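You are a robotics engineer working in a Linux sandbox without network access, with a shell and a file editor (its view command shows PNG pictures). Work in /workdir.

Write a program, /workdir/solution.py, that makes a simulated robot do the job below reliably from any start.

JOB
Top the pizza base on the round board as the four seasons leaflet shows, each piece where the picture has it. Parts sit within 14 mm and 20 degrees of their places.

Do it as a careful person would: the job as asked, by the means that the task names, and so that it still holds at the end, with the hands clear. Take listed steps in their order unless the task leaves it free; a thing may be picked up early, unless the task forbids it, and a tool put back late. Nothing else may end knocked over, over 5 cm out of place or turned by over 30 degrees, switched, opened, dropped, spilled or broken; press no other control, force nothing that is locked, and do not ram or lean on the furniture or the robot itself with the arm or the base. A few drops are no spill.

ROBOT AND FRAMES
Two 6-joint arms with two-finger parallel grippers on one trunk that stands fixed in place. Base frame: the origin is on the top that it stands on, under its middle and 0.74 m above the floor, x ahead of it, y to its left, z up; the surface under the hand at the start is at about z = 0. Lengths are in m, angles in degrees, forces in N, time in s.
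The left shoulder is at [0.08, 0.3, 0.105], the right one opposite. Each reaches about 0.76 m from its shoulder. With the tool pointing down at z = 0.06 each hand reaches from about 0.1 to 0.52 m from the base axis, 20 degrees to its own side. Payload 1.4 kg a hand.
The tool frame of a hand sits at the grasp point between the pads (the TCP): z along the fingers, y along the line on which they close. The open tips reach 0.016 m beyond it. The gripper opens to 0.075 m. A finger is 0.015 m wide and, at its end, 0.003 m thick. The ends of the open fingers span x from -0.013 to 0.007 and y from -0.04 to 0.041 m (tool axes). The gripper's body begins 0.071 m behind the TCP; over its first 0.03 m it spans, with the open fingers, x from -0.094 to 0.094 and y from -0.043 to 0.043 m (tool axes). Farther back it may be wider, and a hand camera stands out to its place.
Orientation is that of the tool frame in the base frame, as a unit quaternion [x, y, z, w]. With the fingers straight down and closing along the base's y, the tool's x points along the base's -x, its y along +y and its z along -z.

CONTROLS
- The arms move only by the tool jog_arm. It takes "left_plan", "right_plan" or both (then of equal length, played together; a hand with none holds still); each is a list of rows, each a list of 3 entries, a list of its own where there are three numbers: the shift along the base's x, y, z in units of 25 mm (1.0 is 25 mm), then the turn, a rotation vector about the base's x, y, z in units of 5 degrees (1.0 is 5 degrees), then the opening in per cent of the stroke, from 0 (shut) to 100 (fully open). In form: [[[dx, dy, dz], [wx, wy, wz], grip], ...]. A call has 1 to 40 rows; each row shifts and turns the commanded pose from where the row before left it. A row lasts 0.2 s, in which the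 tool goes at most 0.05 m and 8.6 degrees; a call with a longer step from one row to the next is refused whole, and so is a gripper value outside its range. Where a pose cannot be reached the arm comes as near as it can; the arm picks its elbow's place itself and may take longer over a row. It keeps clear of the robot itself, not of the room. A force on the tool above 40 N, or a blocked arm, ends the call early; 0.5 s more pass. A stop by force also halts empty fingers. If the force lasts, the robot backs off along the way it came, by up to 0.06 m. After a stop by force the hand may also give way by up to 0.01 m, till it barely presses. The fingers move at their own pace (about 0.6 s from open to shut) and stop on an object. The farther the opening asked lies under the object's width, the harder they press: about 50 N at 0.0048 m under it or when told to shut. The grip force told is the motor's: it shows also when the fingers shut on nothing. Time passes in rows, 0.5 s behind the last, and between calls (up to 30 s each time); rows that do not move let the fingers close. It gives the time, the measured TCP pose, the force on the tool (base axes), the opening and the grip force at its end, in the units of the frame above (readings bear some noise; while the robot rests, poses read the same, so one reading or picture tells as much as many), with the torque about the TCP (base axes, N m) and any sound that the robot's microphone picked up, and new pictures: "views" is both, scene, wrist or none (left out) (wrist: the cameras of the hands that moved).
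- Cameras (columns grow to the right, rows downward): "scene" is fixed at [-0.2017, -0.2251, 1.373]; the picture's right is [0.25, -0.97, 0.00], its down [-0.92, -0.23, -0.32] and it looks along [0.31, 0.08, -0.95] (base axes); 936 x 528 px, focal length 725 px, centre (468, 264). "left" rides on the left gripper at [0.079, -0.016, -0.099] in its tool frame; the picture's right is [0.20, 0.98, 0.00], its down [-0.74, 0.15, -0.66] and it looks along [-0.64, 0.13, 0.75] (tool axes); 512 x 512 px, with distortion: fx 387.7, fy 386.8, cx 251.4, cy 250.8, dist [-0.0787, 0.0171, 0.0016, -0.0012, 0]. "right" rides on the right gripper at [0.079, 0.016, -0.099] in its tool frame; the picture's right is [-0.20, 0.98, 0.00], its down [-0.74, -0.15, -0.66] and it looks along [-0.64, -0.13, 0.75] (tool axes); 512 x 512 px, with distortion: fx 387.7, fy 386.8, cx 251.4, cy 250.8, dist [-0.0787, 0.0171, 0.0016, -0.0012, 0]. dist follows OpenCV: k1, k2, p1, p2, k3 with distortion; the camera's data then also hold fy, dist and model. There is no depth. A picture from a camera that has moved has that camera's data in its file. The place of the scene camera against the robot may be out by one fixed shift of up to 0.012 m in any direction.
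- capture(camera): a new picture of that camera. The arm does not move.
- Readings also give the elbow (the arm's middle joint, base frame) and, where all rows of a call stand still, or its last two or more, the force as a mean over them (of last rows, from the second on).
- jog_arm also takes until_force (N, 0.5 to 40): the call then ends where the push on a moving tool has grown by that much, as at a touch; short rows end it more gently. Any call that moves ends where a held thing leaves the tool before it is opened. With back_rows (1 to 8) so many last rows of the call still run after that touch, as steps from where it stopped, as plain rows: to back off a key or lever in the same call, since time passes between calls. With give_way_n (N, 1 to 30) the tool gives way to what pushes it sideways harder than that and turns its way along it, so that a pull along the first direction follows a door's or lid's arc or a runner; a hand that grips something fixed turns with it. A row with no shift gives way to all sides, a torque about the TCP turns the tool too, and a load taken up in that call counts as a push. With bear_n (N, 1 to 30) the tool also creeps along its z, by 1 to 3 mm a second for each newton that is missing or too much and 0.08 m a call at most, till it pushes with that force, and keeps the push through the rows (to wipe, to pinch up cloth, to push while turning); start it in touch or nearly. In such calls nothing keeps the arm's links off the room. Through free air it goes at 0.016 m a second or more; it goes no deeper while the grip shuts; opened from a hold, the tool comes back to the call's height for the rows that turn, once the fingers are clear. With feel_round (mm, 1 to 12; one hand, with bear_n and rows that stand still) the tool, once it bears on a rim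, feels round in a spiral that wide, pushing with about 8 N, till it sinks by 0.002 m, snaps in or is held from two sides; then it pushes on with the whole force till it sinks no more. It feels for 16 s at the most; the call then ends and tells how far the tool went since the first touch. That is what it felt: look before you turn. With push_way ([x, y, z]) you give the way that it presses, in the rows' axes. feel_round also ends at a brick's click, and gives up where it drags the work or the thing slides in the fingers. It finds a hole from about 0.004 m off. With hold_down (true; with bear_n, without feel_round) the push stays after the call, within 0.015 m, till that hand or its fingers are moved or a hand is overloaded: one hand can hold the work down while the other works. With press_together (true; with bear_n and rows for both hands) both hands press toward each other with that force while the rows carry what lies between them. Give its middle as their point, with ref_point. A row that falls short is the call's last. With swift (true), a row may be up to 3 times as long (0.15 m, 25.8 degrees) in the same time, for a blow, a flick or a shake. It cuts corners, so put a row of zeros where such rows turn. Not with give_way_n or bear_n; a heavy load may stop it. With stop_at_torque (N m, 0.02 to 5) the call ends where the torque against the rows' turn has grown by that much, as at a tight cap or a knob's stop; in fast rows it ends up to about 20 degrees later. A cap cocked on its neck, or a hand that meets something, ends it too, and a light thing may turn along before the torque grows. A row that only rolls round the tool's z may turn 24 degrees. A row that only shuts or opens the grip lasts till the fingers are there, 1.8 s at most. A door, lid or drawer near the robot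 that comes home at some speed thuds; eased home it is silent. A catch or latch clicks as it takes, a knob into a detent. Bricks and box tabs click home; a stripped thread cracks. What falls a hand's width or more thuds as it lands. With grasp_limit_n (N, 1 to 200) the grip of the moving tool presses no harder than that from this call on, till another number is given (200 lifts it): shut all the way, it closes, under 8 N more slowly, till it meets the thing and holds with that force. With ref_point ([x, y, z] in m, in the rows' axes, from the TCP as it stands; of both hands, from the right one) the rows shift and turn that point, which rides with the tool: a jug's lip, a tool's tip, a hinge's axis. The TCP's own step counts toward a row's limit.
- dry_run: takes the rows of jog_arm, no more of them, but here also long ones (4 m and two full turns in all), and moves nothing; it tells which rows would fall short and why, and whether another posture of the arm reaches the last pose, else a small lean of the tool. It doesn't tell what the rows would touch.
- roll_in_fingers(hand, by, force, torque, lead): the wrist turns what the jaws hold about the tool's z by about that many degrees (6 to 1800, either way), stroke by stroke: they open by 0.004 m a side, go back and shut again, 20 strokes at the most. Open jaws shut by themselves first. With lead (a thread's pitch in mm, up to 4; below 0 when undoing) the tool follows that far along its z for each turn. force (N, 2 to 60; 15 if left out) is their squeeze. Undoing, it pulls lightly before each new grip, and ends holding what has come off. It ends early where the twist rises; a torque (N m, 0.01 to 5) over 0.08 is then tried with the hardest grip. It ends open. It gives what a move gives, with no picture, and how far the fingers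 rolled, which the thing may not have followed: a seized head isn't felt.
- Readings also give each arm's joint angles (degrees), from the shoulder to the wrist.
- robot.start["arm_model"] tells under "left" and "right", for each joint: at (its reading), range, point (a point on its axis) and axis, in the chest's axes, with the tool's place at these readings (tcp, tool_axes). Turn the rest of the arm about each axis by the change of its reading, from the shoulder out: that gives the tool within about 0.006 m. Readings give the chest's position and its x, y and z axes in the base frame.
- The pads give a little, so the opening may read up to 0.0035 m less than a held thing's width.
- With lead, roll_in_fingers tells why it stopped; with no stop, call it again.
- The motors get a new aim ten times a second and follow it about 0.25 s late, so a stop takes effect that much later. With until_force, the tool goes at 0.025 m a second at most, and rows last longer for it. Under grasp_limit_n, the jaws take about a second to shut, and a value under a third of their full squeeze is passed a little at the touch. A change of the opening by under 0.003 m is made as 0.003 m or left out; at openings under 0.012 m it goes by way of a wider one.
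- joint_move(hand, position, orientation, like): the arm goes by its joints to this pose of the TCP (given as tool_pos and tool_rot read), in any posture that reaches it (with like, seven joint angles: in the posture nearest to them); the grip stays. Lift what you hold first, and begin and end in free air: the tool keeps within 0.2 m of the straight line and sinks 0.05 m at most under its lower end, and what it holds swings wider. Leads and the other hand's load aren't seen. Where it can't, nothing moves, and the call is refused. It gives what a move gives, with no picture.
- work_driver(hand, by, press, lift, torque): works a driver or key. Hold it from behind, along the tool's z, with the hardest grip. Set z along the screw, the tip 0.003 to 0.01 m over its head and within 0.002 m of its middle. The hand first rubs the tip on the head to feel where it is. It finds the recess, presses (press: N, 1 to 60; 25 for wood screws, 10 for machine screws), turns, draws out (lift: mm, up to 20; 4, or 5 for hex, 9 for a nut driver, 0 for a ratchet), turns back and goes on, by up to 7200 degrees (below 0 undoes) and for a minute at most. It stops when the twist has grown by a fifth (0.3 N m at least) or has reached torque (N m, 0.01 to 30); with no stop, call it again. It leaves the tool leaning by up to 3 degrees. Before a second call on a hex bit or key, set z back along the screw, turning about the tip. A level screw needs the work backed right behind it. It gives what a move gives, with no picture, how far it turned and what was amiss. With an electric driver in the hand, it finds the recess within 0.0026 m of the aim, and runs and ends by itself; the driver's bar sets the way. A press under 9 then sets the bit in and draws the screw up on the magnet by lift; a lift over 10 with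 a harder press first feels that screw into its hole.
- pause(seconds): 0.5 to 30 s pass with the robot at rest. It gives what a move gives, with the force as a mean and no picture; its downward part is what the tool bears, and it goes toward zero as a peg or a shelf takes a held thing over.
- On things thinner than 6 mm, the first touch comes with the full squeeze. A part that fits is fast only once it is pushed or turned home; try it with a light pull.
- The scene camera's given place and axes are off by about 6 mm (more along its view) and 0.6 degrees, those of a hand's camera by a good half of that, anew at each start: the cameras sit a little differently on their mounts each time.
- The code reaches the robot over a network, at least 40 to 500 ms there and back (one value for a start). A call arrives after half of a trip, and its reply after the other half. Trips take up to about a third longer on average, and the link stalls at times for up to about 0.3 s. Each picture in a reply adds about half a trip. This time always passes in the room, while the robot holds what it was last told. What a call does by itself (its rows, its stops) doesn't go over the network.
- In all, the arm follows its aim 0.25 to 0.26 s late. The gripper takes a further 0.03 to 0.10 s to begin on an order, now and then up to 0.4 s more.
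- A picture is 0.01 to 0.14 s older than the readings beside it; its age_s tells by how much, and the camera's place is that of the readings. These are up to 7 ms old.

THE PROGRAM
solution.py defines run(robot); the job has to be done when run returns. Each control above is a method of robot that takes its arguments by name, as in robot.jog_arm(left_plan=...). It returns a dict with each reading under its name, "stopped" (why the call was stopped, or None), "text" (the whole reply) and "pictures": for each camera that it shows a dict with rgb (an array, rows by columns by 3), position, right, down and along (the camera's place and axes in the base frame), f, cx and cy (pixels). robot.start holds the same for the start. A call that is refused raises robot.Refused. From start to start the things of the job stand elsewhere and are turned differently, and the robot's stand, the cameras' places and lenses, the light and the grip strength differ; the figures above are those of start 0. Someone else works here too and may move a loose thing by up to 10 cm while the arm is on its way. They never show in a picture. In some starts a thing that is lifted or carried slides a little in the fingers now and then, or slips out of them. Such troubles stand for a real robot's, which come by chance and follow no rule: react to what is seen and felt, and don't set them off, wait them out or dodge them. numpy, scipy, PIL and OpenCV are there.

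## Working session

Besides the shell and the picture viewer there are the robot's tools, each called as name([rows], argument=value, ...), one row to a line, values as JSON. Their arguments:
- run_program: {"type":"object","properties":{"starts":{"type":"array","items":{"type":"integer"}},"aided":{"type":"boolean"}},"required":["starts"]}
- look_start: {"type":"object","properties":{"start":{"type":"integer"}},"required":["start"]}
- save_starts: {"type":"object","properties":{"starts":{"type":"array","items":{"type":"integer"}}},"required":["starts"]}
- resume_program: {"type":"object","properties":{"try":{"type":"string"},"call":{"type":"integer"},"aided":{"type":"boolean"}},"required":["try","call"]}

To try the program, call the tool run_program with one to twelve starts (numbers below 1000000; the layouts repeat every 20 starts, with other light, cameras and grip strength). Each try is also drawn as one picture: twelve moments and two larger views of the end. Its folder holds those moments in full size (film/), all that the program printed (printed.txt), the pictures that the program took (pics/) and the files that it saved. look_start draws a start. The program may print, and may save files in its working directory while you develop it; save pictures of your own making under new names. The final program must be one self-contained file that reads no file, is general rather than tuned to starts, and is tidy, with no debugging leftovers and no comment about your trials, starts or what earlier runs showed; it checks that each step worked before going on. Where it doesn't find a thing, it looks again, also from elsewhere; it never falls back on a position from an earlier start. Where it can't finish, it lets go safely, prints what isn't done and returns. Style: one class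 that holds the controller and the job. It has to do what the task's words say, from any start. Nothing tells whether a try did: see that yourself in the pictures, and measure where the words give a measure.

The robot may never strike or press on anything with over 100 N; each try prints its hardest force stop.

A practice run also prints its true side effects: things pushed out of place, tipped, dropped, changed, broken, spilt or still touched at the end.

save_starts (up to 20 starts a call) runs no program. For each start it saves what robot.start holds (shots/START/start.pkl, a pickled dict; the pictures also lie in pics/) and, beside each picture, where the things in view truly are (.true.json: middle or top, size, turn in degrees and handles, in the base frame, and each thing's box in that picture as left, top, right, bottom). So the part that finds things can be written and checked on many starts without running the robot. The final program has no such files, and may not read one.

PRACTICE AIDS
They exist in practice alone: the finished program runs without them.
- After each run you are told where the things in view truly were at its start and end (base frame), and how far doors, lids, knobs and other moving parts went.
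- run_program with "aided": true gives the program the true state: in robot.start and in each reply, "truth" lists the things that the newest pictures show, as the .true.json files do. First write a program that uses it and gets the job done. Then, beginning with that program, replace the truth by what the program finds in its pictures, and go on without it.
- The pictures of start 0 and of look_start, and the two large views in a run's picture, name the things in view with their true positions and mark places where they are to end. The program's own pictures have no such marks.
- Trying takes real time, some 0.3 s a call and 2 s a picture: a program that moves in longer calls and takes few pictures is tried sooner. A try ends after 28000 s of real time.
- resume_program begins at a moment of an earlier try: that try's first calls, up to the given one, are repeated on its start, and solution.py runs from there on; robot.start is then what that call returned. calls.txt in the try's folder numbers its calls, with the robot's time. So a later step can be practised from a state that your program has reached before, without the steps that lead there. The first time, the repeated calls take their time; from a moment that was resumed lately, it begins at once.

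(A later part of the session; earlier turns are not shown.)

```bash
cd /workdir && wc -l dev/*.py && sed -n 1,420p dev/core.py
```

```text
   30 dev/a1.py
   31 dev/a10.py
   24 dev/a2.py
   36 dev/a3.py
   19 dev/a4.py
   14 dev/a5.py
   80 dev/a6.py
   61 dev/a7.py
   12 dev/a8.py
   16 dev/a9.py
    9 dev/b1.py
   12 dev/b2.py
   37 dev/b3.py
   20 dev/b4.py
   40 dev/b5.py
   29 dev/b6.py
   22 dev/c1.py
   25 dev/c2.py
   48 dev/c3.py
  999 dev/core.py
   49 dev/lib.py
    8 dev/mont.py
   24 dev/off.py
   17 dev/rec.py
   42 dev/tail.py
   46 dev/tail1.py
 1750 total
"""Tops a pizza base with the four seasons pattern, guided by the two hand cameras.

The arms' readings are off by millimetres and degrees, so the program first works out each arm's
errors from overlapping pictures. It then keeps a list of the pieces that it has seen and carries
one at a time, in the leaflet's order, till a piece has been seen sitting on every place.

A stance is (x, y, z, yaw, tilt) of a tool; a spot is (x, y, z, yaw) of a piece's underside.
"""
from itertools import combinations, product
from types import SimpleNamespace as Record

import cv2
import numpy as np
from scipy.optimize import least_squares, linear_sum_assignment
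from scipy.spatial.transform import Rotation

# The leaflet's steps in their order: for each kind, x, y and yaw from the middle of the pizza.
TRIO = [(0.0424, 0.0424), (0.093, 0.046), (0.046, 0.093)]
QUARTET = [(0.0367, 0.0367), (0.078, 0.035), (0.035, 0.078), (0.077, 0.077)]
RECIPE = {"mozzarella": [(0.0, 0.0, 0.0)],
          "pepper": [(0.076, 0.0, 0.0), (0.0, -0.076, np.pi / 2),
                     (-0.076, 0.0, 0.0), (0.0, 0.076, np.pi / 2)],
          "tomato": [(x, y, 0.0) for x, y in TRIO],
          "courgette": [(x, -y, 0.0) for x, y in TRIO],
          "mushroom": [(-x, y, 0.0) for x, y in TRIO],
          "olive": [(-x, -y, 0.0) for x, y in QUARTET]}
NEAR_ENOUGH, STRAIGHT_ENOUGH = 0.006, np.radians(9)

TRAY_Z, SAUCE_Z, CRUST_Z, CARRY_Z = 0.004, 0.017, 0.028, 0.052
SAUCE_RADIUS, PIZZA_RADIUS, BOARD_RADIUS = 0.128, 0.148, 0.165

HANDS = ("right", "left")
JOINTS = [0, 1, 3, 4, 5, 6]
STROKE, GRIP_FORCE, TOUCH_FORCE = 0.075, 3.0, 8.0
TILTS = np.radians([0, 5, 10, 15, 20, 25])
# A finger in cross-sections from the tip back: tool z, least and greatest tool x, thickness.
FINGER = np.array([[0.016, -0.007, 0.003, 0.003], [0.000, -0.013, 0.004, 0.006],
                   [-0.012, -0.022, 0.004, 0.009], [-0.036, -0.060, 0.004, 0.018],
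                   [-0.052, -0.090, 0.004, 0.024], [-0.064, -0.090, 0.004, 0.024]])
BODY = np.array([[x, y, -0.071] for x in (-0.094, 0.05, 0.094) for y in (-0.043, 0.0, 0.043)])

# The errors of an arm, and their likely sizes.
OFFSETS, SAG, FOOT, MOUNT = (slice(first, first + 6) for first in range(0, 24, 6))
ARM_ERROR = np.r_[0.012, 0.015, 0.02, 0.04, 0.04, 0.04, [0.025] * 6,
                  0.01, 0.004, 0.005, 0.008, 0.02, 0.0, [0.003] * 3, [0.006] * 3]
# Likely size of what these leave unexplained in one picture: shift and turn of the tool.
PLAY = np.repeat([0.0005, 0.002], 3)

# Looks at the pizza: aim short of its middle, height, turn towards the arm's own side, tilt.
PIZZA_LOOKS = [(0.00, 0.10, -70, 15), (0.02, 0.08, -30, 5), (0.06, 0.16, 0, 20), (0.02, 0.08, 0, 25),
               (0.10, 0.10, 0, 28), (0.04, 0.09, 30, 0), (0.00, 0.10, 70, 15)]
# Looks beside the board: x and outward y from the pizza's middle, height, turn, tilt.
TRAY_LOOKS = [(0.00, 0.17, 0.12, 60, 20), (-0.10, 0.22, 0.12, 10, 10), (0.04, 0.25, 0.10, -10, 20),
              (0.04, 0.40, 0.11, 0, 15), (-0.03, 0.33, 0.09, -40, 5), (-0.10, 0.40, 0.14, 0, 5),
              (-0.13, 0.31, 0.09, 0, 15)]
MAP_STEP, MAP_HALF = 0.0007, 0.16
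CLOSE_SIGHT, FAR_SIGHT = 0.21, 0.34


# ------------------------------------------------------------------ geometry

def rigid(shift, turn):
    """4 x 4 transforms from shifts and rotation vectors (single or stacked)."""
    shift = np.asarray(shift, float)
    out = np.zeros(shift.shape[:-1] + (4, 4))
    out[..., :3, :3] = Rotation.from_rotvec(turn).as_matrix()
    out[..., :3, 3], out[..., 3, 3] = shift, 1.0
    return out


def apply(transform, points):
    return points @ np.swapaxes(transform[..., :3, :3], -1, -2) + transform[..., None, :3, 3]


def difference(start, end):
    """Shifts and rotation vectors, in base axes, that lead from poses to others."""
    turn = end[:, :3, :3] @ np.swapaxes(start[:, :3, :3], 1, 2)
    return np.hstack([end[:, :3, 3] - start[:, :3, 3], Rotation.from_matrix(turn).as_rotvec()])


def unit(vectors):
    return vectors / (np.linalg.norm(vectors, axis=-1, keepdims=True) + 1e-12)


def heading(angle):
    return np.stack([np.cos(angle), np.sin(angle)], -1)


def bearing(way):
    return np.arctan2(way[..., 1], way[..., 0])


def distance(one, other):
    """Distance as seen from above."""
    return np.linalg.norm(one[..., :2] - other[..., :2], axis=-1)


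def wrap(angle, period=2 * np.pi):
    return (angle + period / 2) % period - period / 2


def at_height(places, z):
    return np.c_[places, np.full(len(places), z)]


def raised(stance, height):
    return stance + np.array([0, 0, height, 0, 0])


def tool_poses(stances):
    """Poses for stances: the fingers point down and lean by tilt towards yaw."""
    turns = Rotation.from_euler("ZY", np.c_[stances[:, 3], np.pi - stances[:, 4]])
    return rigid(stances[:, :3], turns.as_rotvec())


def stance_of(pose):
    yaw = np.arctan2(-pose[0, 1], pose[1, 1])
    return np.r_[pose[:3, 3], yaw, np.arctan2(pose[:2, 2] @ heading(yaw), -pose[2, 2])]


def finger_sections(gap):
    """Corners of both fingers in the tool frame, as [finger, section, corner, xyz]."""
    return np.array([[[[x, side * (gap / 2 + out), z] for x in (back, front) for out in (0, thick)]
                      for z, back, front, thick in FINGER] for side in (-1, 1)])


def tip_points(gap):
    return np.array([[0.003, side * (gap / 2 + 0.001), 0.016] for side in (-1, 1)])


# ------------------------------------------------------------------ kinematics

def make_arm(model, chest):
    """An arm's chain of joints, with ranges that leave room for its errors, and its state."""
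    limits = np.radians(model["range"])[JOINTS]
    turn = Rotation.from_matrix(np.transpose(model["tool_axes"])).as_rotvec()
    chain = Record(axes=unit(np.array(model["axis"])[JOINTS]), points=np.array(model["point"])[JOINTS] + chest,
                   zero=np.radians(model["at"])[JOINTS], tool=rigid(np.add(model["tcp"], chest), turn))
    return Record(chain=chain, foot=chain.points[0, :2], error=np.zeros(len(ARM_ERROR)),
                  low=limits[:, 0] + 0.07, high=limits[:, 1] - [0.07, 0.07, 0.35, 0.07, 0.07, 0.07],
                  tips=None, opening=STROKE, held=None)


def true_chain(chain, error):
    """The chain as it stands with these errors of its foot and its joints."""
    foot = rigid(error[FOOT][:3], error[FOOT][3:])
    foot[:3, 3] += chain.points[0] - foot[:3, :3] @ chain.points[0]
    return Record(axes=chain.axes @ foot[:3, :3].T, points=apply(foot, chain.points),
                  zero=chain.zero - error[OFFSETS], tool=foot @ chain.tool)


def forward(chain, joints):
    """Tool poses and Jacobians for stacked joint angles."""
    link = np.tile(np.eye(4), (len(joints), 1, 1))
    axes, points = [], []
    for axis, point, angle in zip(chain.axes, chain.points, (joints - chain.zero).T):
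        axes.append(link[:, :3, :3] @ axis)
        points.append(link[:, :3, :3] @ point + link[:, :3, 3])
        step = rigid(np.zeros((len(angle), 3)), np.outer(angle, axis))
        step[:, :3, 3] = point - step[:, :3, :3] @ point
        link = link @ step
    poses, axes, points = link @ chain.tool, np.stack(axes, 1), np.stack(points, 1)
    speeds = np.cross(axes, poses[:, None, :3, 3] - points)
    return poses, np.concatenate([speeds, axes], 2).transpose(0, 2, 1)


def inverse(arm, poses):
    """Joint readings for stacked true tool poses, and whether each pose is reached."""
    chain, weight = true_chain(arm.chain, arm.error), np.repeat([1.0, 0.2], 3)
    joints = np.tile(np.radians([0, 25, 80, 60, 90, 0]), (len(poses), 1))
    joints[:, 0] = bearing(poses[:, :2, 3] - arm.foot) * np.sign(chain.axes[0, 2])
    for _ in range(20):
        reached, jacobian = forward(chain, joints)
        miss, jacobian = difference(reached, poses) * weight, jacobian * weight[:, None]
        if np.abs(miss).max() < 5e-5:
            break
        back = jacobian.transpose(0, 2, 1)
        step = np.linalg.solve(back @ jacobian + 1e-4 * np.eye(6), back @ miss[..., None])[..., 0]
        step /= np.maximum(1.0, np.abs(step).max(1, keepdims=True) / 0.5)
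        joints = np.clip(joints + step, arm.low, arm.high)
    return joints, np.linalg.norm(miss, axis=1) < 3e-4


def correction(chain, error, joints):
    """Transforms that turn tool poses as read, at these joint readings, into true ones."""
    read, jacobian = forward(chain, joints)
    true = forward(true_chain(chain, error), joints - error[SAG] * jacobian[:, 2])[0]
    return true @ np.linalg.inv(read)


def remount(error):
    return rigid(error[MOUNT][:3], error[MOUNT][3:])


# ------------------------------------------------------------------ pictures

def project(view, points, camera=None):
    """Pixels of points; far outside the picture for points that the lens can't see."""
    local = apply(np.linalg.inv(view.camera if camera is None else camera), points)
    x, y = np.moveaxis(local[..., :2] / np.maximum(local[..., 2:], 1e-3), -1, 0)
    k1, k2, p1, p2 = view.dist[:4]
    r2 = np.minimum(x * x + y * y, 2.0)
    gain = 1 + k1 * r2 + k2 * r2 * r2 + 2 * p1 * y + 2 * p2 * x
    bent = np.stack([x * gain + p2 * r2, y * gain + p1 * r2], -1)
    return np.where(local[..., 2:] > 1e-3, bent * np.diag(view.lens)[:2] + view.lens[:2, 2], -1e3)


def rays(view, pixels):
    flat = cv2.undistortPoints(np.reshape(pixels, (-1, 1, 2)).astype(float), view.lens, view.dist)
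    return at_height(flat[:, 0], 1.0)


def on_plane(camera, directions, z):
    """Where rays, given in the camera's axes, meet the level plane at height z."""
    ways = np.einsum("...ij,...j->...i", camera[..., :3, :3], directions)
    origin = camera[..., :3, 3]
    return origin + ways * ((z - origin[..., 2]) / np.minimum(ways[..., 2], -0.05))[..., None]


def sample(image, pixels):
    """Values of an image at stacked pixels, zero outside it."""
    grid = np.reshape(pixels, (-1, pixels.shape[-2], 2)).astype(np.float32)
    return cv2.remap(image, grid, None, cv2.INTER_LINEAR).reshape(pixels.shape[:-1] + image.shape[2:])


def smooth(image, width):
    return cv2.GaussianBlur(image, (0, 0), width)


def disc(radius):
    return cv2.getStructuringElement(cv2.MORPH_ELLIPSE, (2 * radius + 1,) * 2)


def largest_blob(mask):
    count, labels, stats, _ = cv2.connectedComponentsWithStats(mask.astype(np.uint8))
    return labels == (1 + stats[1:, 4].argmax() if count > 1 else -1)


def hue(rgb):
    """0 for red to 1 for yellow, whatever the shading."""
    return (rgb[..., 1] - rgb[..., 2]) / np.maximum(rgb[..., 0] - rgb[..., 2] + 5, 5)


def free_mask(view, margin):
    """Pixels that the gripper doesn't hide."""
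    hidden = np.zeros(view.rgb.shape[:2], np.uint8)
    for finger in project(view, finger_sections(view.gap), view.mount):
        for pair in zip(finger, finger[1:]):
            cv2.fillConvexPoly(hidden, cv2.convexHull(np.vstack(pair).astype(np.int32)), 1)
    hidden[int(0.82 * len(hidden)):] = 1
    return 1 - cv2.dilate(hidden, disc(margin))


def find_tips(views):
    """Pixels of both open fingertips: the ends of what stays dark before the sauce."""
    colour = np.max([view.rgb[..., 0] - view.rgb[..., 2] for view in views], 0)
    view, found = views[0], []
    for tip in tip_points(view.gap):
        guess, root = project(view, np.array([tip, tip - [0, 0, 0.01]]), view.mount)
        left, top = guess.astype(int) - 40
        patch = colour[top:top + 80, left:left + 80]
        dark, bright = np.percentile(patch, [8, 70])
        if bright < dark + 30:
            return None
        pixels = np.argwhere(largest_blob(patch < 0.6 * dark + 0.4 * bright))[:, ::-1] + [left, top]
        reach = pixels @ unit(guess - root)
        found.append(pixels[reach > reach.max() - 1.5].mean(0))
        if distance(found[-1], guess) > 32:
            return None
    return Record(view=view, pixels=np.array(found))


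# ------------------------------------------------------------------ the sauce

def sauce_mask(view):
    red = (view.rgb[..., 0] > 1.45 * view.rgb[..., 1]) & (view.rgb[..., 0] > 50)
    mask = (red & (hue(view.rgb) < 0.5)).astype(np.uint8) & view.free
    return cv2.morphologyEx(mask, cv2.MORPH_CLOSE, disc(2))


def ground_grid(middle, half, step):
    line = np.arange(-half, half + step / 2, step)
    x, y = np.meshgrid(middle[0] + line, middle[1] + line)
    return np.dstack([x, y, np.full_like(x, SAUCE_Z)])


def find_sauce(views, middle, half, step):
    """Middle of the disc of sauce that the views show, and how much of such a disc they show."""
    grid = ground_grid(middle, half, step)
    sauce, seen = np.zeros((2,) + grid.shape[:2], np.float32)
    for view in views:
        pixels = project(view, grid)
        steep = distance(grid, view.camera[:3, 3]) < 3.3 * view.camera[2, 3]
        sauce += sample(sauce_mask(view), pixels) * steep
        seen += sample(view.free, pixels) * steep
    vote = np.where(seen > 0, np.where(sauce > 0.3 * seen, 1, -1), 0).astype(np.float32)
    radius = distance(ground_grid((0, 0), MAP_HALF, step), np.zeros(2))
    model = np.clip((SAUCE_RADIUS - radius) / 0.01, -1, 1) * (radius < PIZZA_RADIUS)
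    fit = cv2.filter2D(vote, -1, model / np.abs(model).sum(), borderType=cv2.BORDER_CONSTANT)
    best = np.unravel_index(fit.argmax(), fit.shape)
    return grid[best][:2], fit[best]


def sauce_texture(view, middle):
    """The speckles of the sauce as seen from straight above, and where they are seen."""
    pixels = project(view, ground_grid(middle, MAP_HALF, MAP_STEP))
    seen = largest_blob(cv2.erode(sample(sauce_mask(view), pixels), disc(4))).astype(np.float32)
    tone = sample(hue(view.rgb), pixels) * seen
    return (tone - smooth(tone, 14) / (smooth(seen, 14) + 1e-6)) * seen, seen


def speckles(texture, seen, middle):
    """Features of a sauce texture: their places and their descriptors."""
    image = np.clip(128 + 600 * texture, 0, 255).astype(np.uint8)
    mask = cv2.erode((seen > 0).astype(np.uint8), disc(3))
    keys, codes = cv2.SIFT_create(contrastThreshold=0.02).detectAndCompute(image, mask)
    places = np.reshape([key.pt for key in keys], (-1, 2)) * MAP_STEP - MAP_HALF + middle
    return Record(places=places, codes=codes)


def match_speckles(one, other, tolerance):
    """Places of the speckles that two sets share, and the plane motion from one to the other."""
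    if min(len(one.places), len(other.places)) < 12:
        return None
    pairs = np.array([(best.queryIdx, best.trainIdx) for best, second in
                      cv2.BFMatcher().knnMatch(one.codes, other.codes, 2)
                      if best.distance < 0.75 * second.distance])
    if len(pairs) < 12:
        return None
    first, second = one.places[pairs[:, 0]], other.places[pairs[:, 1]]
    motion, good = cv2.estimateAffinePartial2D(first, second, ransacReprojThreshold=tolerance)
    good = good[:, 0] > 0
    if good.sum() < 12 or abs(np.hypot(*motion[:, 0]) - 1) > 0.3:
        return None
    return Record(places=(first[good], second[good]), motion=motion)


# ------------------------------------------------------------------ the pieces

def shape(foot, radius, widest, top, height, length=0.0):
    """A piece as a profile of (radius, height), turned about the vertical and drawn out by length."""
    rising, falling = np.sin(np.linspace(0, np.pi / 2, 7)), np.cos(np.linspace(0, np.pi / 2, 7))
    profile = np.vstack([np.c_[foot + (radius - foot) * rising, widest * (1 - falling)],
                         np.c_[top + (radius - top) * falling, widest + (height - widest) * rising]])
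    angles, along = np.arange(32) * np.pi / 16, np.zeros(32)
    if length:
        side, end = np.linspace(-1, 1, 10), np.radians([-40, -15, -5, 5, 15, 40])
        angles = np.r_[[np.pi / 2] * 10, [-np.pi / 2] * 10, end, end + np.pi]
        along = np.r_[side, side, [1] * 6, [-1] * 6] * length / 2
    return Record(profile=profile, radius=radius, widest=widest, height=height, length=length,
                  angles=angles, along=along)


SHAPES = {"mozzarella": shape(0.008, 0.018, 0.010, 0.005, 0.025),
          "pepper": shape(0.0044, 0.0066, 0.006, 0.0035, 0.012, length=0.066),
          "tomato": shape(0.014, 0.016, 0.006, 0.001, 0.020),
          "courgette": shape(0.015, 0.0155, 0.007, 0.015, 0.015),
          "mushroom": shape(0.012, 0.0167, 0.008, 0.002, 0.018),
          "olive": shape(0.005, 0.0103, 0.010, 0.001, 0.021)}


def room_beside(piece, points):
    """Level distance of points from the side of a piece."""
    form, axis = SHAPES[piece.kind], heading(piece.spot[3])
    along = np.clip((points[..., :2] - piece.spot[:2]) @ axis, -form.length / 2, form.length / 2)
    return distance(points, piece.spot[:2] + along[..., None] * axis) - form.radius


def overlaps(piece, kind, spot, margin):
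    """Whether another piece, at this spot, would come nearer to the piece than margin."""
    form = SHAPES[kind]
    spine = spot[:2] + np.linspace(-0.5, 0.5, 9)[:, None] * form.length * heading(spot[3])
    return room_beside(piece, spine).min() < form.radius + margin


def grip_stance(kind, spot, yaw, tilt):
    """Stances that put the pads at the widest part of a piece, the tips just off its support."""
    widest = SHAPES[kind].widest
    z = max(0.0025, widest - 0.006) + 0.016 * np.cos(tilt) + 0.003 * np.sin(tilt)
    ahead = (z - widest) * np.tan(tilt) + 0.002 / np.cos(tilt)
    yaw, tilt, z, ahead = np.broadcast_arrays(yaw, tilt, z, ahead)
    place = spot[:2] - heading(yaw) * ahead[..., None]
    return np.concatenate([place, np.stack([spot[2] + z, yaw, tilt], -1)], -1)


def outline(view, form, spots):
    """Pixels and directions of the outlines that a piece would have at these spots."""
    sight = unit(spots[:, :3] + [0, 0, form.height / 2] - view.camera[:3, 3])[:, None]
    axis = at_height(heading(spots[:, 3]), 0.0)[:, None]
    across = unit(np.cross(sight, axis))
    normal = np.cross(across, sight) * np.cos(form.angles)[:, None] + across * np.sin(form.angles)[:, None]
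    level = np.linalg.norm(normal[..., :2], axis=2, keepdims=True) + 1e-9
    ring = form.profile[np.argmax(level * form.profile[:, 0] + normal[..., 2:] * form.profile[:, 1], 2)]
    points = np.concatenate([normal[..., :2] / level * ring[..., :1], ring[..., 1:]], 2)
    points += spots[:, None, :3] + axis * form.along[:, None]
    pixels = project(view, points)
    return pixels, unit(project(view, points + 0.001 * np.cross(normal, sight)) - pixels)


def edge_fields(rgb):
    """Colour edges as vectors at twice the gradient's angle, so that their sign doesn't count.

    The first field counts all clear edges alike; the second peaks where an edge is steepest.
    """
    light = smooth(rgb.mean(2), 6)[..., None] + 15
    dx, dy = (cv2.Sobel(rgb, -1, *order, scale=1 / 8) / light for order in ((1, 0), (0, 1)))
    xx, yy, xy = (dx * dx).sum(2), (dy * dy).sum(2), (dx * dy).sum(2)
    field, power = np.dstack([xx - yy, 2 * xy]), (xx + yy)[..., None] + 0.025 ** 2
    return smooth(field / power, 1.5), smooth(field / power ** 0.75, 0.7)


def outline_fit(view, field, form, spots):
    """How well edges follow the outline at each spot, and how much of the outline is in sight."""
    pixels, way = outline(view, form, spots)
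    edge, seen = sample(field, pixels), sample(view.free, pixels)
    match = edge[..., 0] * (way[..., 1] ** 2 - way[..., 0] ** 2) - 2 * edge[..., 1] * way.prod(2)
    return (match * seen).sum(1) / np.maximum(seen.sum(1), 0.6 * len(form.angles)), seen.mean(1)


def colour_mask(rgb, kind):
```

```bash
cd /workdir && sed -n 420,1000p dev/core.py
```

```text
def colour_mask(rgb, kind):
    """Pixels that could belong to a piece of this kind, in any light."""
    red, green, blue = np.moveaxis(rgb, 2, 0)
    if kind == "tomato":
        return (red > 1.6 * green) & (hue(rgb) < 0.3)
    if kind == "pepper":
        return (red > green) & (blue < 0.58 * green) & (hue(rgb) > 0.45)
    if kind == "courgette":
        return (red < 1.15 * green) & (blue < 0.85 * green)
    if kind == "olive":
        light = rgb.max(2)
        return (light < 0.9 * cv2.blur(light, (81, 81))) & (red > 0.8 * green) & (blue > 0.4 * red)
    return (red > 0.93 * green) & (red < 1.5 * green) & (blue > 0.55 * green) & (blue < 1.03 * red)


def spots_at(view, form, pixels, floor, field):
    """Spots of pieces whose middles show at these pixels; a long one lies along the edges there."""
    sights = rays(view, pixels)
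    z = floor(on_plane(view.camera, sights, SAUCE_Z + form.height / 2))
    middles = on_plane(view.camera, sights, z + form.height / 2)
    spots = np.c_[middles[:, :2], z, np.zeros(len(z))]
    if form.length:
        beside = pixels + heading(bearing(-sample(smooth(field, 12), pixels)) / 2)
        spots[:, 3] = bearing(on_plane(view.camera, rays(view, beside), middles[:, 2]) - middles)
    return spots[np.linalg.norm(middles - view.camera[:3, 3], axis=1) < FAR_SIGHT]


def sharpen_spot(view, field, form, spot):
    """The spot nearby at which the outline fits best."""
    span, turns = (8, [-20, 0, 20]) if form.length else (3, [0])
    along, across, yaw = (grid.reshape(-1, 1) for grid in
                          np.meshgrid(np.arange(-span, span + 1), np.arange(-3, 4), turns))
    for step in (0.0012, 0.0012, 0.0006, 0.0002):
        shifts = along * heading(spot[3]) + across * heading(spot[3] + np.pi / 2)
        spots = spot + step * np.hstack([shifts, 0 * yaw, yaw])
        spot = spots[outline_fit(view, field, form, spots)[0].argmax()]
    return spot


def find_pieces(view, floor):
    """The pieces in a view, sure ones and doubtful ones; floor gives the support's height."""
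    clear, steep = edge_fields(view.rgb)
    found = []
    for kind, form in SHAPES.items():
        colour = colour_mask(view.rgb, kind).astype(np.float32) * view.free
        pixels = 4.0 * np.argwhere(cv2.blur(colour, (11, 11))[::4, ::4] > 0.6)[:, ::-1]
        spots = spots_at(view, form, pixels, floor, steep) if len(pixels) else []
        fits = outline_fit(view, clear, form, spots)[0] if len(spots) else np.zeros(1)
        while fits.max() > 0.28:
            spot = spots[fits.argmax()]
            fits[distance(spots, spot) < form.radius + form.length / 3] = 0
            spot = sharpen_spot(view, steep, form, spot)
            fit, share = (value[0] for value in outline_fit(view, clear, form, spot[None]))
            rim = outline(view, form, spot[None])[0]
            inside = rim.mean(1) + (rim - rim.mean(1)) * np.reshape([0.3, 0.7], (2, 1, 1))
            tint = sample(colour, inside).sum() / max(sample(view.free, inside).sum(), 1)
            if fit > 0.42 and share > 0.6 and tint > 0.55:
                found.append(Record(kind=kind, spot=spot, score=fit + 0.3 * tint,
                                    sure=fit > 0.6 and share > 0.75 and tint > 0.7,
                                    range=np.linalg.norm(spot[:3] - view.camera[:3, 3])))
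    distinct = []
    for piece in sorted(found, key=lambda piece: -piece.score):
        if all(room_beside(other, piece.spot) > 0.005 for other in distinct):
            distinct.append(piece)
    return distinct


def in_plain_sight(view, piece):
    rim = outline(view, SHAPES[piece.kind], piece.spot[None])[0]
    close = np.linalg.norm(piece.spot[:3] - view.camera[:3, 3]) < CLOSE_SIGHT
    return close and sample(view.free, rim).mean() > 0.9


# ------------------------------------------------------------------ calibration

def link(views, pair, places, z):
    """Two view numbers, a ray in each to a point that both show, and that point's height."""
    out, back = (rays(views[number], project(views[number], np.array([[*place[:2], z]])))[0]
                 for number, place in zip(pair, places))
    return (*pair, out, back, z)


def sauce_links(views, middle):
    features = [speckles(*sauce_texture(view, middle), middle) for view in views]
    links = []
    for pair in combinations(range(len(views)), 2):
        match = match_speckles(features[pair[0]], features[pair[1]], 0.006)
        if match is not None:
            first, second = match.places
            some = np.linspace(0, len(first) - 1, 10).astype(int)
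            links += [link(views, pair, both, SAUCE_Z) for both in zip(first[some], second[some])]
    return links


def piece_links(views, floor):
    found = [[piece for piece in find_pieces(view, floor) if piece.sure] for view in views]
    return [link(views, pair, (one.spot, other.spot), one.spot[2] + SHAPES[one.kind].height / 2)
            for pair in combinations(range(len(views)), 2)
            for one, other in product(found[pair[0]], found[pair[1]])
            if one.kind == other.kind and distance(one.spot, other.spot) < 0.015]


def adjust(arms, views, links):
    """Both arms' errors, such that linked rays meet on their planes and the fingertips fit."""
    first, second, out, back, height = map(np.array, zip(*links))
    joints, tools, mounts, hands = (np.array([getattr(view, name) for view in views])
                                    for name in ("joints", "read_tool", "read_mount", "hand"))
    size = len(arms) * len(ARM_ERROR)

    def residuals(guess):
        play = guess[size:].reshape(-1, 6) * PLAY
        cameras, tip_misses = tools @ rigid(play[:, :3], play[:, 3:]) @ mounts, []
        for (hand, arm), error in zip(arms.items(), guess[:size].reshape(len(arms), -1) * ARM_ERROR):
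            own, view = hands == hand, arm.tips.view
            cameras[own] = correction(arm.chain, error, joints[own]) @ cameras[own] @ remount(error)
            tips = project(view, tip_points(view.gap), view.read_mount @ remount(error))
            tip_misses.append((tips - arm.tips.pixels).ravel())
        points = on_plane(cameras[first], out, height) - cameras[second, :3, 3]
        local = np.einsum("nji,nj->ni", cameras[second, :3, :3], points)
        miss = (local[:, :2] / local[:, 2:] - back[:, :2]).ravel() / 0.004
        return np.concatenate([guess, miss / (1 + (miss / 2) ** 2) ** 0.25] + tip_misses)

    fit = least_squares(residuals, np.zeros(size + 6 * len(views)), ftol=1e-4, max_nfev=30)
    return fit.x[:size].reshape(len(arms), -1) * ARM_ERROR


# ------------------------------------------------------------------ the job

class PizzaTopper:
    """Calibrates both arms on the pizza, then brings piece after piece to its place."""

    def __init__(self, robot):
        self.robot, self.reading = robot, robot.start
        self.arms = {hand: make_arm(robot.start["arm_model"][hand], robot.start["chest position"])
                     for hand in HANDS}
        self.middle, self.turn = None, 0.0  # how the pizza lies
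        self.sauce = None                   # its speckles, in its own frame
        self.leaflet_x = np.inf             # the foot of the leaflet, which leans back from there
        self.pieces = []                    # the pieces, as last seen
        self.homes = []                     # the pieces, as they lay at first
        self.last_known = {}                # for each kind, where a piece last went missing

    # -------------------------------------------------------------- moving

    def read_pose(self, hand):
        turn = Rotation.from_quat(self.reading[hand + "_tool_rot"]).as_rotvec()
        return rigid(self.reading[hand + "_tool_pos"], turn)

    def read_joints(self, hand):
        return np.radians(self.reading[hand + "_joint angles"])[JOINTS]

    def gap(self, hand):
        return self.reading[hand + "_finger_gap"]

    def stance(self, hand):
        """Where the tool truly is."""
        arm = self.arms[hand]
        return stance_of(correction(arm.chain, arm.error, self.read_joints(hand)[None])[0] @ self.read_pose(hand))

    def reachable(self, hand, stances):
        """Which stances the arm reaches with the gripper's body clear of the leaflet."""
        poses = tool_poses(stances)
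        body = apply(poses, BODY)
        clear = (body[..., 0] - 0.5 * body[..., 2]).max(1) < self.leaflet_x
        return inverse(self.arms[hand], poses)[1] & clear

    def within_reach(self, hand, stances):
        """The stances, drawn in towards the arm's foot (or out from it) as far as is needed."""
        stances, foot = np.array(stances), self.arms[hand].foot
        ways = unit(stances[:, :2] - foot) * np.where(distance(stances, foot) > 0.25, -1, 1)[:, None]
        out = np.ones(len(stances), bool)
        for _ in range(40):
            out[out] = ~self.reachable(hand, stances[out])
            if not out.any():
                break
            stances[out, :2] += 0.008 * ways[out]
        return stances

    def path_to(self, hand, goal, pace):
        """Stances, pace (m) apart at most, that swing round the arm's foot to the goal."""
        foot, ends = self.arms[hand].foot, np.array([self.stance(hand), goal])
        swing = bearing(ends[:, :2] - foot)
        polar = np.c_[distance(ends, foot), swing, ends[:, 2], wrap(ends[:, 3] - swing), ends[:, 4]]
        change = polar[1] - polar[0]
        length = np.linalg.norm(change[:3] * [1, polar[:, 0].max(), 1])
        turn = np.hypot(change[1] + change[3], change[4])
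        count = int(max(length / pace, turn / np.radians(7.5))) + 1
        reach, swing, z, yaw, tilt = (polar[0] + np.linspace(0, 1, count + 1)[1:, None] * change).T
        path = np.c_[foot + reach[:, None] * heading(swing), z, swing + yaw, tilt]
        if count > 1 and distance(*ends) > 0.02:
            path[:-1] = self.within_reach(hand, path[:-1])
        return path

    def jog(self, hand, steps, **options):
        """Runs steps of shift and turn, then lets the arm settle; False if it was stopped."""
        grip = 100 * self.arms[hand].opening / STROKE
        rows = [[(step[:3] / 0.025).tolist(), (np.degrees(step[3:]) / 5).tolist(), grip]
                for step in np.vstack([steps, np.zeros((2, 6))])]
        self.reading = self.robot.jog_arm(**{hand + "_plan": rows}, **options)
        return not self.reading["stopped"]

    def move(self, hand, goal, pace=0.03, **options):
        """Brings the true tool to a stance; False if the move was stopped."""
        arm, poses = self.arms[hand], tool_poses(self.path_to(hand, goal, pace))
        poses = np.linalg.inv(correction(arm.chain, arm.error, inverse(arm, poses)[0])) @ poses
        steps = difference(np.concatenate([self.read_pose(hand)[None], poses[:-1]]), poses)
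        parts = (np.linalg.norm(steps.reshape(-1, 2, 3), axis=2) / [0.048, 0.148]).max(1).astype(int) + 1
        steps = np.repeat(steps / parts[:, None], parts, 0)
        return all(self.jog(hand, steps[first:first + 38], **options) for first in range(0, len(steps), 38))

    def lower(self, hand, goal):
        """Comes down to a stance in stages, each of which makes up for the lag of the last."""
        for height in (0.028, 0.004):
            if not self.move(hand, raised(goal, height), 0.012, until_force=TOUCH_FORCE):
                return False
        for _ in range(3):
            self.move(hand, goal, until_force=TOUCH_FORCE)
            miss = self.stance(hand) - goal
            if self.reading["stopped"] or (abs(miss[2]) < 0.0008 and np.hypot(*miss[:2]) < 0.002):
                break
        return np.linalg.norm(miss[:3]) < 0.005

    def rise(self, hand):
        """Goes straight up till the fingertips, and a piece in them, clear all toppings."""
        stance = self.stance(hand)
        short = CARRY_Z + 0.02 - stance[2]
        return short < 0.006 or self.move(hand, raised(stance, short), 0.012)

    def set_fingers(self, hand, opening):
        self.arms[hand].opening = opening
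        self.jog(hand, np.zeros((1, 6)), grasp_limit_n=GRIP_FORCE)

    def park(self, hand):
        """Takes a hand out of the other's way, to its own side."""
        foot = self.arms[hand].foot
        swing = np.sign(foot[1]) * np.radians(15)
        goal = np.r_[foot + 0.2 * heading(swing), 0.12, swing, np.radians(10)]
        if distance(self.stance(hand), goal) > 0.03:
            self.rise(hand)
            self.move(hand, goal)

    def take_over(self, hand):
        self.park(HANDS[1 - HANDS.index(hand)])
        self.rise(hand)

    # -------------------------------------------------------------- looking

    def picture(self, hand):
        """A picture of the hand's camera, with all that is needed to measure in it."""
        shot, tool = self.robot.capture(camera=hand)["pictures"][hand], self.read_pose(hand)
        axes = np.transpose([shot["right"], shot["down"], shot["along"]])
        camera = rigid(shot["position"], Rotation.from_matrix(axes).as_rotvec())
        view = Record(hand=hand, rgb=smooth(shot["rgb"].astype(np.float32), 0.8), dist=shot["dist"],
                      lens=np.array([[shot["f"], 0, shot["cx"]], [0, shot["fy"], shot["cy"]], [0, 0, 1]]),
                      gap=self.gap(hand), joints=self.read_joints(hand),
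                      read_tool=tool, read_mount=np.linalg.inv(tool) @ camera)
        return self.correct_view(view)

    def correct_view(self, view):
        arm = self.arms[view.hand]
        view.mount = view.read_mount @ remount(arm.error)
        view.camera = correction(arm.chain, arm.error, view.joints[None])[0] @ view.read_tool @ view.mount
        view.free = free_mask(view, 5 if arm.error.any() else 20)
        return view

    def go_and_see(self, hand, point, height=0.1, turn=0.0, tilt=15.0):
        """A picture of a point of the table, turned by some degrees from the arm's own direction."""
        self.take_over(hand)
        yaw = bearing(point[:2] - self.arms[hand].foot) + np.radians(turn)
        place = point[:2] - heading(yaw) * height * np.tan(np.radians(tilt + 8))
        self.arms[hand].opening = STROKE
        self.move(hand, self.within_reach(hand, [np.r_[place, height, yaw, np.radians(tilt)]])[0])
        return self.picture(hand)

    def nearer_hand(self, point):
        return min(HANDS, key=lambda hand: distance(point, self.arms[hand].foot))

    def on_pizza(self, points):
        return distance(points, self.middle) < PIZZA_RADIUS

    def floor(self, points):
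        return np.where(self.on_pizza(points), SAUCE_Z, TRAY_Z)

    def find_pizza(self):
        """Sweeps the table, from its middle outwards, till a disc of sauce shows."""
        for hand in HANDS:
            foot, views = self.arms[hand].foot, []
            for reach, swing in product((0.4, 0.25), np.radians([35, 10, 60, -15, -40])):
                point = foot + reach * heading(-np.sign(foot[1]) * swing)
                views.append(self.go_and_see(hand, point, 0.13, tilt=20))
                middle, share = find_sauce(views, (0.35, 0.0), 0.6, 0.005)
                if share > 0.55:
                    self.middle, self.leaflet_x = middle, middle[0] + PIZZA_RADIUS - 0.01
                    return
        raise RuntimeError("no pizza base was found")

    def survey(self, hand):
        """Overlapping pictures of the pizza and of the table on the hand's side of it."""
        arm = self.arms[hand]
        side, inward = np.sign(arm.foot[1]), unit(arm.foot - self.middle)
        views = []
        for shift in (0.0, 0.04):
            views += [self.go_and_see(hand, self.middle + (back + shift) * inward, height, turn * side, tilt)
                      for back, height, turn, tilt in PIZZA_LOOKS]
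            arm.tips = find_tips(views)
            if arm.tips is not None:
                return views + [self.go_and_see(hand, self.middle + [x, y * side], height, turn * side, tilt)
                                for x, y, height, turn, tilt in TRAY_LOOKS]
        raise RuntimeError(f"the {hand} fingertips can't be made out")

    def calibrate(self):
        """Finds the arms' errors, then the pizza's middle, its speckles and the pieces."""
        views = [view for hand in HANDS for view in self.survey(hand)]
        links = sauce_links(views, self.middle)
        if {views[number].hand for one in links for number in one[:2]} != set(HANDS):
            raise RuntimeError("the pictures of the pizza don't match each other")
        self.fit_arms(views, links)
        self.fit_arms(views, links + piece_links(views, self.floor))
        self.middle = find_sauce(views, self.middle, 0.2, 0.001)[0]
        self.leaflet_x = self.middle[0] + PIZZA_RADIUS - 0.005
        texture, seen = sum(np.array(sauce_texture(view, self.middle)) for view in views)
        self.sauce = speckles(texture / np.maximum(seen, 1), seen, np.zeros(2))
        for view in views:
            self.note_pieces(view)
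        self.homes = [Record(kind=piece.kind, spot=piece.spot.copy()) for piece in self.pieces]

    def fit_arms(self, views, links):
        for arm, error in zip(self.arms.values(), adjust(self.arms, views, links)):
            arm.error = error
        for view in views:
            self.correct_view(view)

    def follow_pizza(self, view):
        """Finds the pizza anew by its speckles; what lies on it goes along."""
        if distance(view.camera[:3, 3], self.middle) > 0.3:
            return
        match = match_speckles(self.sauce, speckles(*sauce_texture(view, self.middle), self.middle), 0.002)
        if match is not None:
            middle, turn = match.motion[:, 2], bearing(match.motion[:, 0])
            for piece in self.pieces:
                if self.on_pizza(piece.spot):
                    out = piece.spot[:2] - self.middle
                    piece.spot[:2] = middle + np.hypot(*out) * heading(bearing(out) + turn - self.turn)
                    piece.spot[3] += turn - self.turn
            self.middle, self.turn = middle, turn

    def forget(self, piece):
        self.pieces = [other for other in self.pieces if other is not piece]
        self.last_known[piece.kind] = piece.spot[:2]

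    def note_pieces(self, view):
        """Brings the list of pieces up to date with a view; gives the pieces that it shows."""
        shown = []
        for new in find_pieces(view, self.floor):
            old = next((piece for piece in self.pieces if room_beside(piece, new.spot) < 0.005), None)
            if old is None and new.sure:
                self.pieces.append(new)
                shown.append(new)
            elif old is not None:
                if new.sure and new.range < max(old.range, CLOSE_SIGHT):
                    vars(old).update(vars(new))
                shown.append(old)
        for piece in self.pieces:
            if all(piece is not other for other in shown) and in_plain_sight(view, piece):
                self.forget(piece)
        return shown

    def take_in(self, view):
        self.follow_pizza(view)
        return self.note_pieces(view)

    def of_kind(self, kind):
        return [piece for piece in self.pieces if piece.kind == kind]

    def search(self, kind):
        """Looks round, first where a piece of this kind went missing, till none is missing."""
        grid = [self.middle + [x, y] for x in (-0.18, -0.06, 0.06) for y in np.arange(-0.42, 0.43, 0.12)]
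        start = self.last_known.get(kind, self.middle)
        grid.sort(key=lambda point: distance(point, start))
        looks = [(start, turn) for turn in (0, 50, -50)] + [(point, 0) for point in grid]
        for point, turn in looks:
            self.take_in(self.go_and_see(self.nearer_hand(point), point, turn=turn))
            if len(self.of_kind(kind)) >= len(RECIPE[kind]):
                return True
        return False

    def review(self):
        """Looks closely at each quarter of the pizza."""
        for x, y in ((0.055, -0.055), (-0.055, -0.055), (-0.055, 0.055), (0.055, 0.055)):
            point = self.on_base(x, y, 0.0)
            self.take_in(self.go_and_see(self.nearer_hand(point), point, height=0.095, tilt=12))

    # -------------------------------------------------------------- planning

    def on_base(self, x, y, yaw):
        """The spot for a place on the pizza, as the pizza now lies."""
        place = self.middle + x * heading(self.turn) + y * heading(self.turn + np.pi / 2)
        return np.r_[place, SAUCE_Z, yaw + self.turn]

    def sits_on(self, piece, place):
        spot = self.on_base(*place)
        straight = not SHAPES[piece.kind].length or abs(wrap(piece.spot[3] - spot[3], np.pi)) < STRAIGHT_ENOUGH
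        return straight and distance(piece.spot, spot) < NEAR_ENOUGH

    def open_places(self, kind):
        return [place for place in RECIPE[kind]
                if not any(self.sits_on(piece, place) for piece in self.of_kind(kind))]

    def clearance(self, stances, gap, spot):
        """Least room between the gripper and the crust or any piece but one at the spot."""
        corners = finger_sections(gap)
        corners = np.concatenate([corners[:, :3], (corners[:, :2] + corners[:, 1:3]) / 2], 1)
        points = apply(tool_poses(stances), np.vstack([corners.reshape(-1, 3), BODY]))
        radius = distance(points, self.middle)
        room = np.max([SAUCE_RADIUS - radius, radius - BOARD_RADIUS, points[..., 2] - CRUST_Z], 0)
        for piece in self.pieces:
            if room_beside(piece, spot) > 0.003:
                above = points[..., 2] - piece.spot[2] - SHAPES[piece.kind].height
                room = np.minimum(room, np.maximum(room_beside(piece, points), above))
        return room.min(1)

    def grips(self, kind, spot):
        """For each hand and tilt, the cost and the yaw of the best way to hold a piece at a spot."""
        form, costs, best_yaws = SHAPES[kind], [], []
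        for hand, arm in self.arms.items():
            swing = bearing(spot[:2] - arm.foot)
            yaws = spot[3] + np.array([0, np.pi]) if form.length else swing + np.radians(np.arange(-105, 106, 15))
            stances = grip_stance(kind, spot, yaws, TILTS[:, None]).reshape(-1, 5)
            room = self.clearance(stances, 2 * form.radius + 0.01, spot)
            cost = (stances[:, 4] / 0.3) ** 2 + wrap(stances[:, 3] - swing) ** 2 + 6 * np.exp(-room / 0.004)
            able = self.reachable(hand, stances) & self.reachable(hand, raised(stances, CARRY_Z - spot[2]))
            cost = np.where(able, cost, np.inf).reshape(len(TILTS), -1)
            costs.append(cost.min(1))
            best_yaws.append(yaws[cost.argmin(1)])
        return Record(spot=spot.copy(), costs=np.array(costs), yaws=np.array(best_yaws))

    @staticmethod
    def best_carry(piece, start, end, place=None):
        """The hand, tilt and yaws that best join two sets of grips; the piece stays level."""
        costs = start.costs + end.costs
        best = np.unravel_index(costs.argmin(), costs.shape)
        return Record(piece=piece, cost=costs[best], hand=HANDS[best[0]], tilt=TILTS[best[1]],
                      take=start.yaws[best], put=end.yaws[best], spot=end.spot, place=place)

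    def spare_grips(self, kind):
        """Grips at the free spots where a piece may wait: on a tray or, failing that, on the pizza."""
        spots = [home.spot for home in self.homes if SHAPES[home.kind].length >= SHAPES[kind].length]
        yaws = (0, np.pi / 2) if SHAPES[kind].length else (0,)
        spots += [self.on_base(x, y, yaw) for x, y, yaw in product((-0.058, 0.058), (-0.058, 0.058), yaws)]
        spare = [self.grips(kind, spot) for spot in spots
                 if not any(overlaps(piece, kind, spot, 0.008) for piece in self.pieces)]
        for grips in spare:
            grips.costs += 4 * self.on_pizza(grips.spot)
        return spare

    def carry_aside(self, piece, end=None):
        """A carry to a free spot, from which the piece can go on to the end grips if given."""
        start, options = self.grips(piece.kind, piece.spot), []
        for stop in self.spare_grips(piece.kind):
            options.append(self.best_carry(piece, start, stop))
            options[-1].cost += 0 if end is None else self.best_carry(piece, stop, end).cost
        carry = min(options, key=lambda option: option.cost, default=None)
        return carry if carry is not None and np.isfinite(carry.cost) else None

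    def next_carry(self, kind):
        """Shares the loose pieces of a kind out among its open places and picks what to do first."""
        places = self.open_places(kind)
        loose = [piece for piece in self.of_kind(kind)
                 if not any(self.sits_on(piece, place) for place in RECIPE[kind])]
        if not loose:
            return None
        starts = [self.grips(kind, piece.spot) for piece in loose]
        ends = [self.grips(kind, self.on_base(*place)) for place in places]
        carries = [[self.best_carry(piece, start, end, place) for end, place in zip(ends, places)]
                   for piece, start in zip(loose, starts)]
        costs = [[min(carry.cost, 100) + 40 * distance(carry.piece.spot, carry.spot) ** 0.5 for carry in row]
                 for row in carries]
        row, column = min(zip(*linear_sum_assignment(costs)), key=lambda pair: (
            not self.on_pizza(loose[pair[0]].spot), np.isinf(carries[pair[0]][pair[1]].cost), pair[1]))
        carry = carries[row][column]
        for other in self.pieces:
            if other is not carry.piece and overlaps(other, kind, carry.spot, 0.001):
                return self.carry_aside(other)
        return carry if np.isfinite(carry.cost) else self.carry_aside(carry.piece, ends[column])

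    # -------------------------------------------------------------- handling

    def holds(self, hand):
        return abs(self.gap(hand) - 2 * SHAPES[self.arms[hand].held].radius) < 0.007

    def pick(self, carry):
        """Takes a piece up; False if it isn't where it was seen or doesn't stay in the fingers."""
        hand, piece, arm = carry.hand, carry.piece, self.arms[carry.hand]
        kind, form, planned = piece.kind, SHAPES[piece.kind], piece.spot.copy()
        self.take_over(hand)
        arm.opening = 2 * form.radius + 0.014
        if not self.move(hand, raised(grip_stance(kind, planned, carry.take, carry.tilt), CARRY_Z - planned[2])):
            return False
        if all(piece is not shown for shown in self.take_in(self.picture(hand))):
            self.forget(piece)
            return False
        turned = wrap(piece.spot[3] - planned[3], np.pi) if form.length else 0.0
        if piece.kind != kind or distance(piece.spot, planned) > 0.012 or abs(turned) > 0.2:
            return False
        if not self.lower(hand, grip_stance(kind, piece.spot, carry.take + turned, carry.tilt)):
            return False
        self.set_fingers(hand, 0.0)
        arm.held = kind
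        self.forget(piece)
        return self.holds(hand) and self.rise(hand) and self.holds(hand)

    def put(self, carry):
        """Sets the held piece down, level, where the carry ends."""
        hand, kind, spot = carry.hand, carry.piece.kind, carry.spot
        self.move(hand, raised(grip_stance(kind, spot, carry.put, carry.tilt), CARRY_Z - spot[2]))
        if not self.holds(hand):
            return
        if carry.place is not None:
            self.follow_pizza(self.picture(hand))
            spot = self.on_base(*carry.place)
        self.lower(hand, grip_stance(kind, spot, carry.put + spot[3] - carry.spot[3], carry.tilt))

    def let_go(self, hand):
        """Opens the fingers just enough to clear what they hold, and lifts them away."""
        arm = self.arms[hand]
        if arm.held:
            self.last_known[arm.held] = self.stance(hand)[:2]
            self.set_fingers(hand, max(self.gap(hand), 2 * SHAPES[arm.held].radius) + 0.009)
            arm.held = None
        self.rise(hand)

    def bring(self, carry):
        """One try at a carry, and a look at what came of it."""
        if self.pick(carry):
            self.put(carry)
        touched = self.arms[carry.hand].held is not None
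        self.let_go(carry.hand)
        if touched:
            self.take_in(self.picture(carry.hand))

    # -------------------------------------------------------------- the recipe

    def lay(self, kind):
        """Works on one step of the leaflet till each of its places is seen to be filled."""
        findable = True
        for _ in range(8 + 3 * len(RECIPE[kind])):
            if findable and len(self.of_kind(kind)) < len(RECIPE[kind]):
                findable = self.search(kind)
            if not self.open_places(kind):
                return
            carry = self.next_carry(kind)
            if carry is None:
                break
            self.bring(carry)
        if self.open_places(kind):
            raise RuntimeError(f"no way was found to lay all of the {kind}")

    def undone(self):
        return [kind for kind in RECIPE if self.middle is None or self.open_places(kind)]

    def run(self):
        try:
            self.find_pizza()
            self.calibrate()
            for _ in range(3):
                for kind in self.undone():
                    self.lay(kind)
                self.review()
                if not self.undone():
                    break
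        except (RuntimeError, self.robot.Refused) as trouble:
            print("Stopped:", trouble)
        for hand in HANDS:
            self.let_go(hand)
            self.park(hand)
        print("Not done: " + ", ".join(self.undone()) if self.undone() else "The pizza is topped.")


def run(robot):
    PizzaTopper(robot).run()
```

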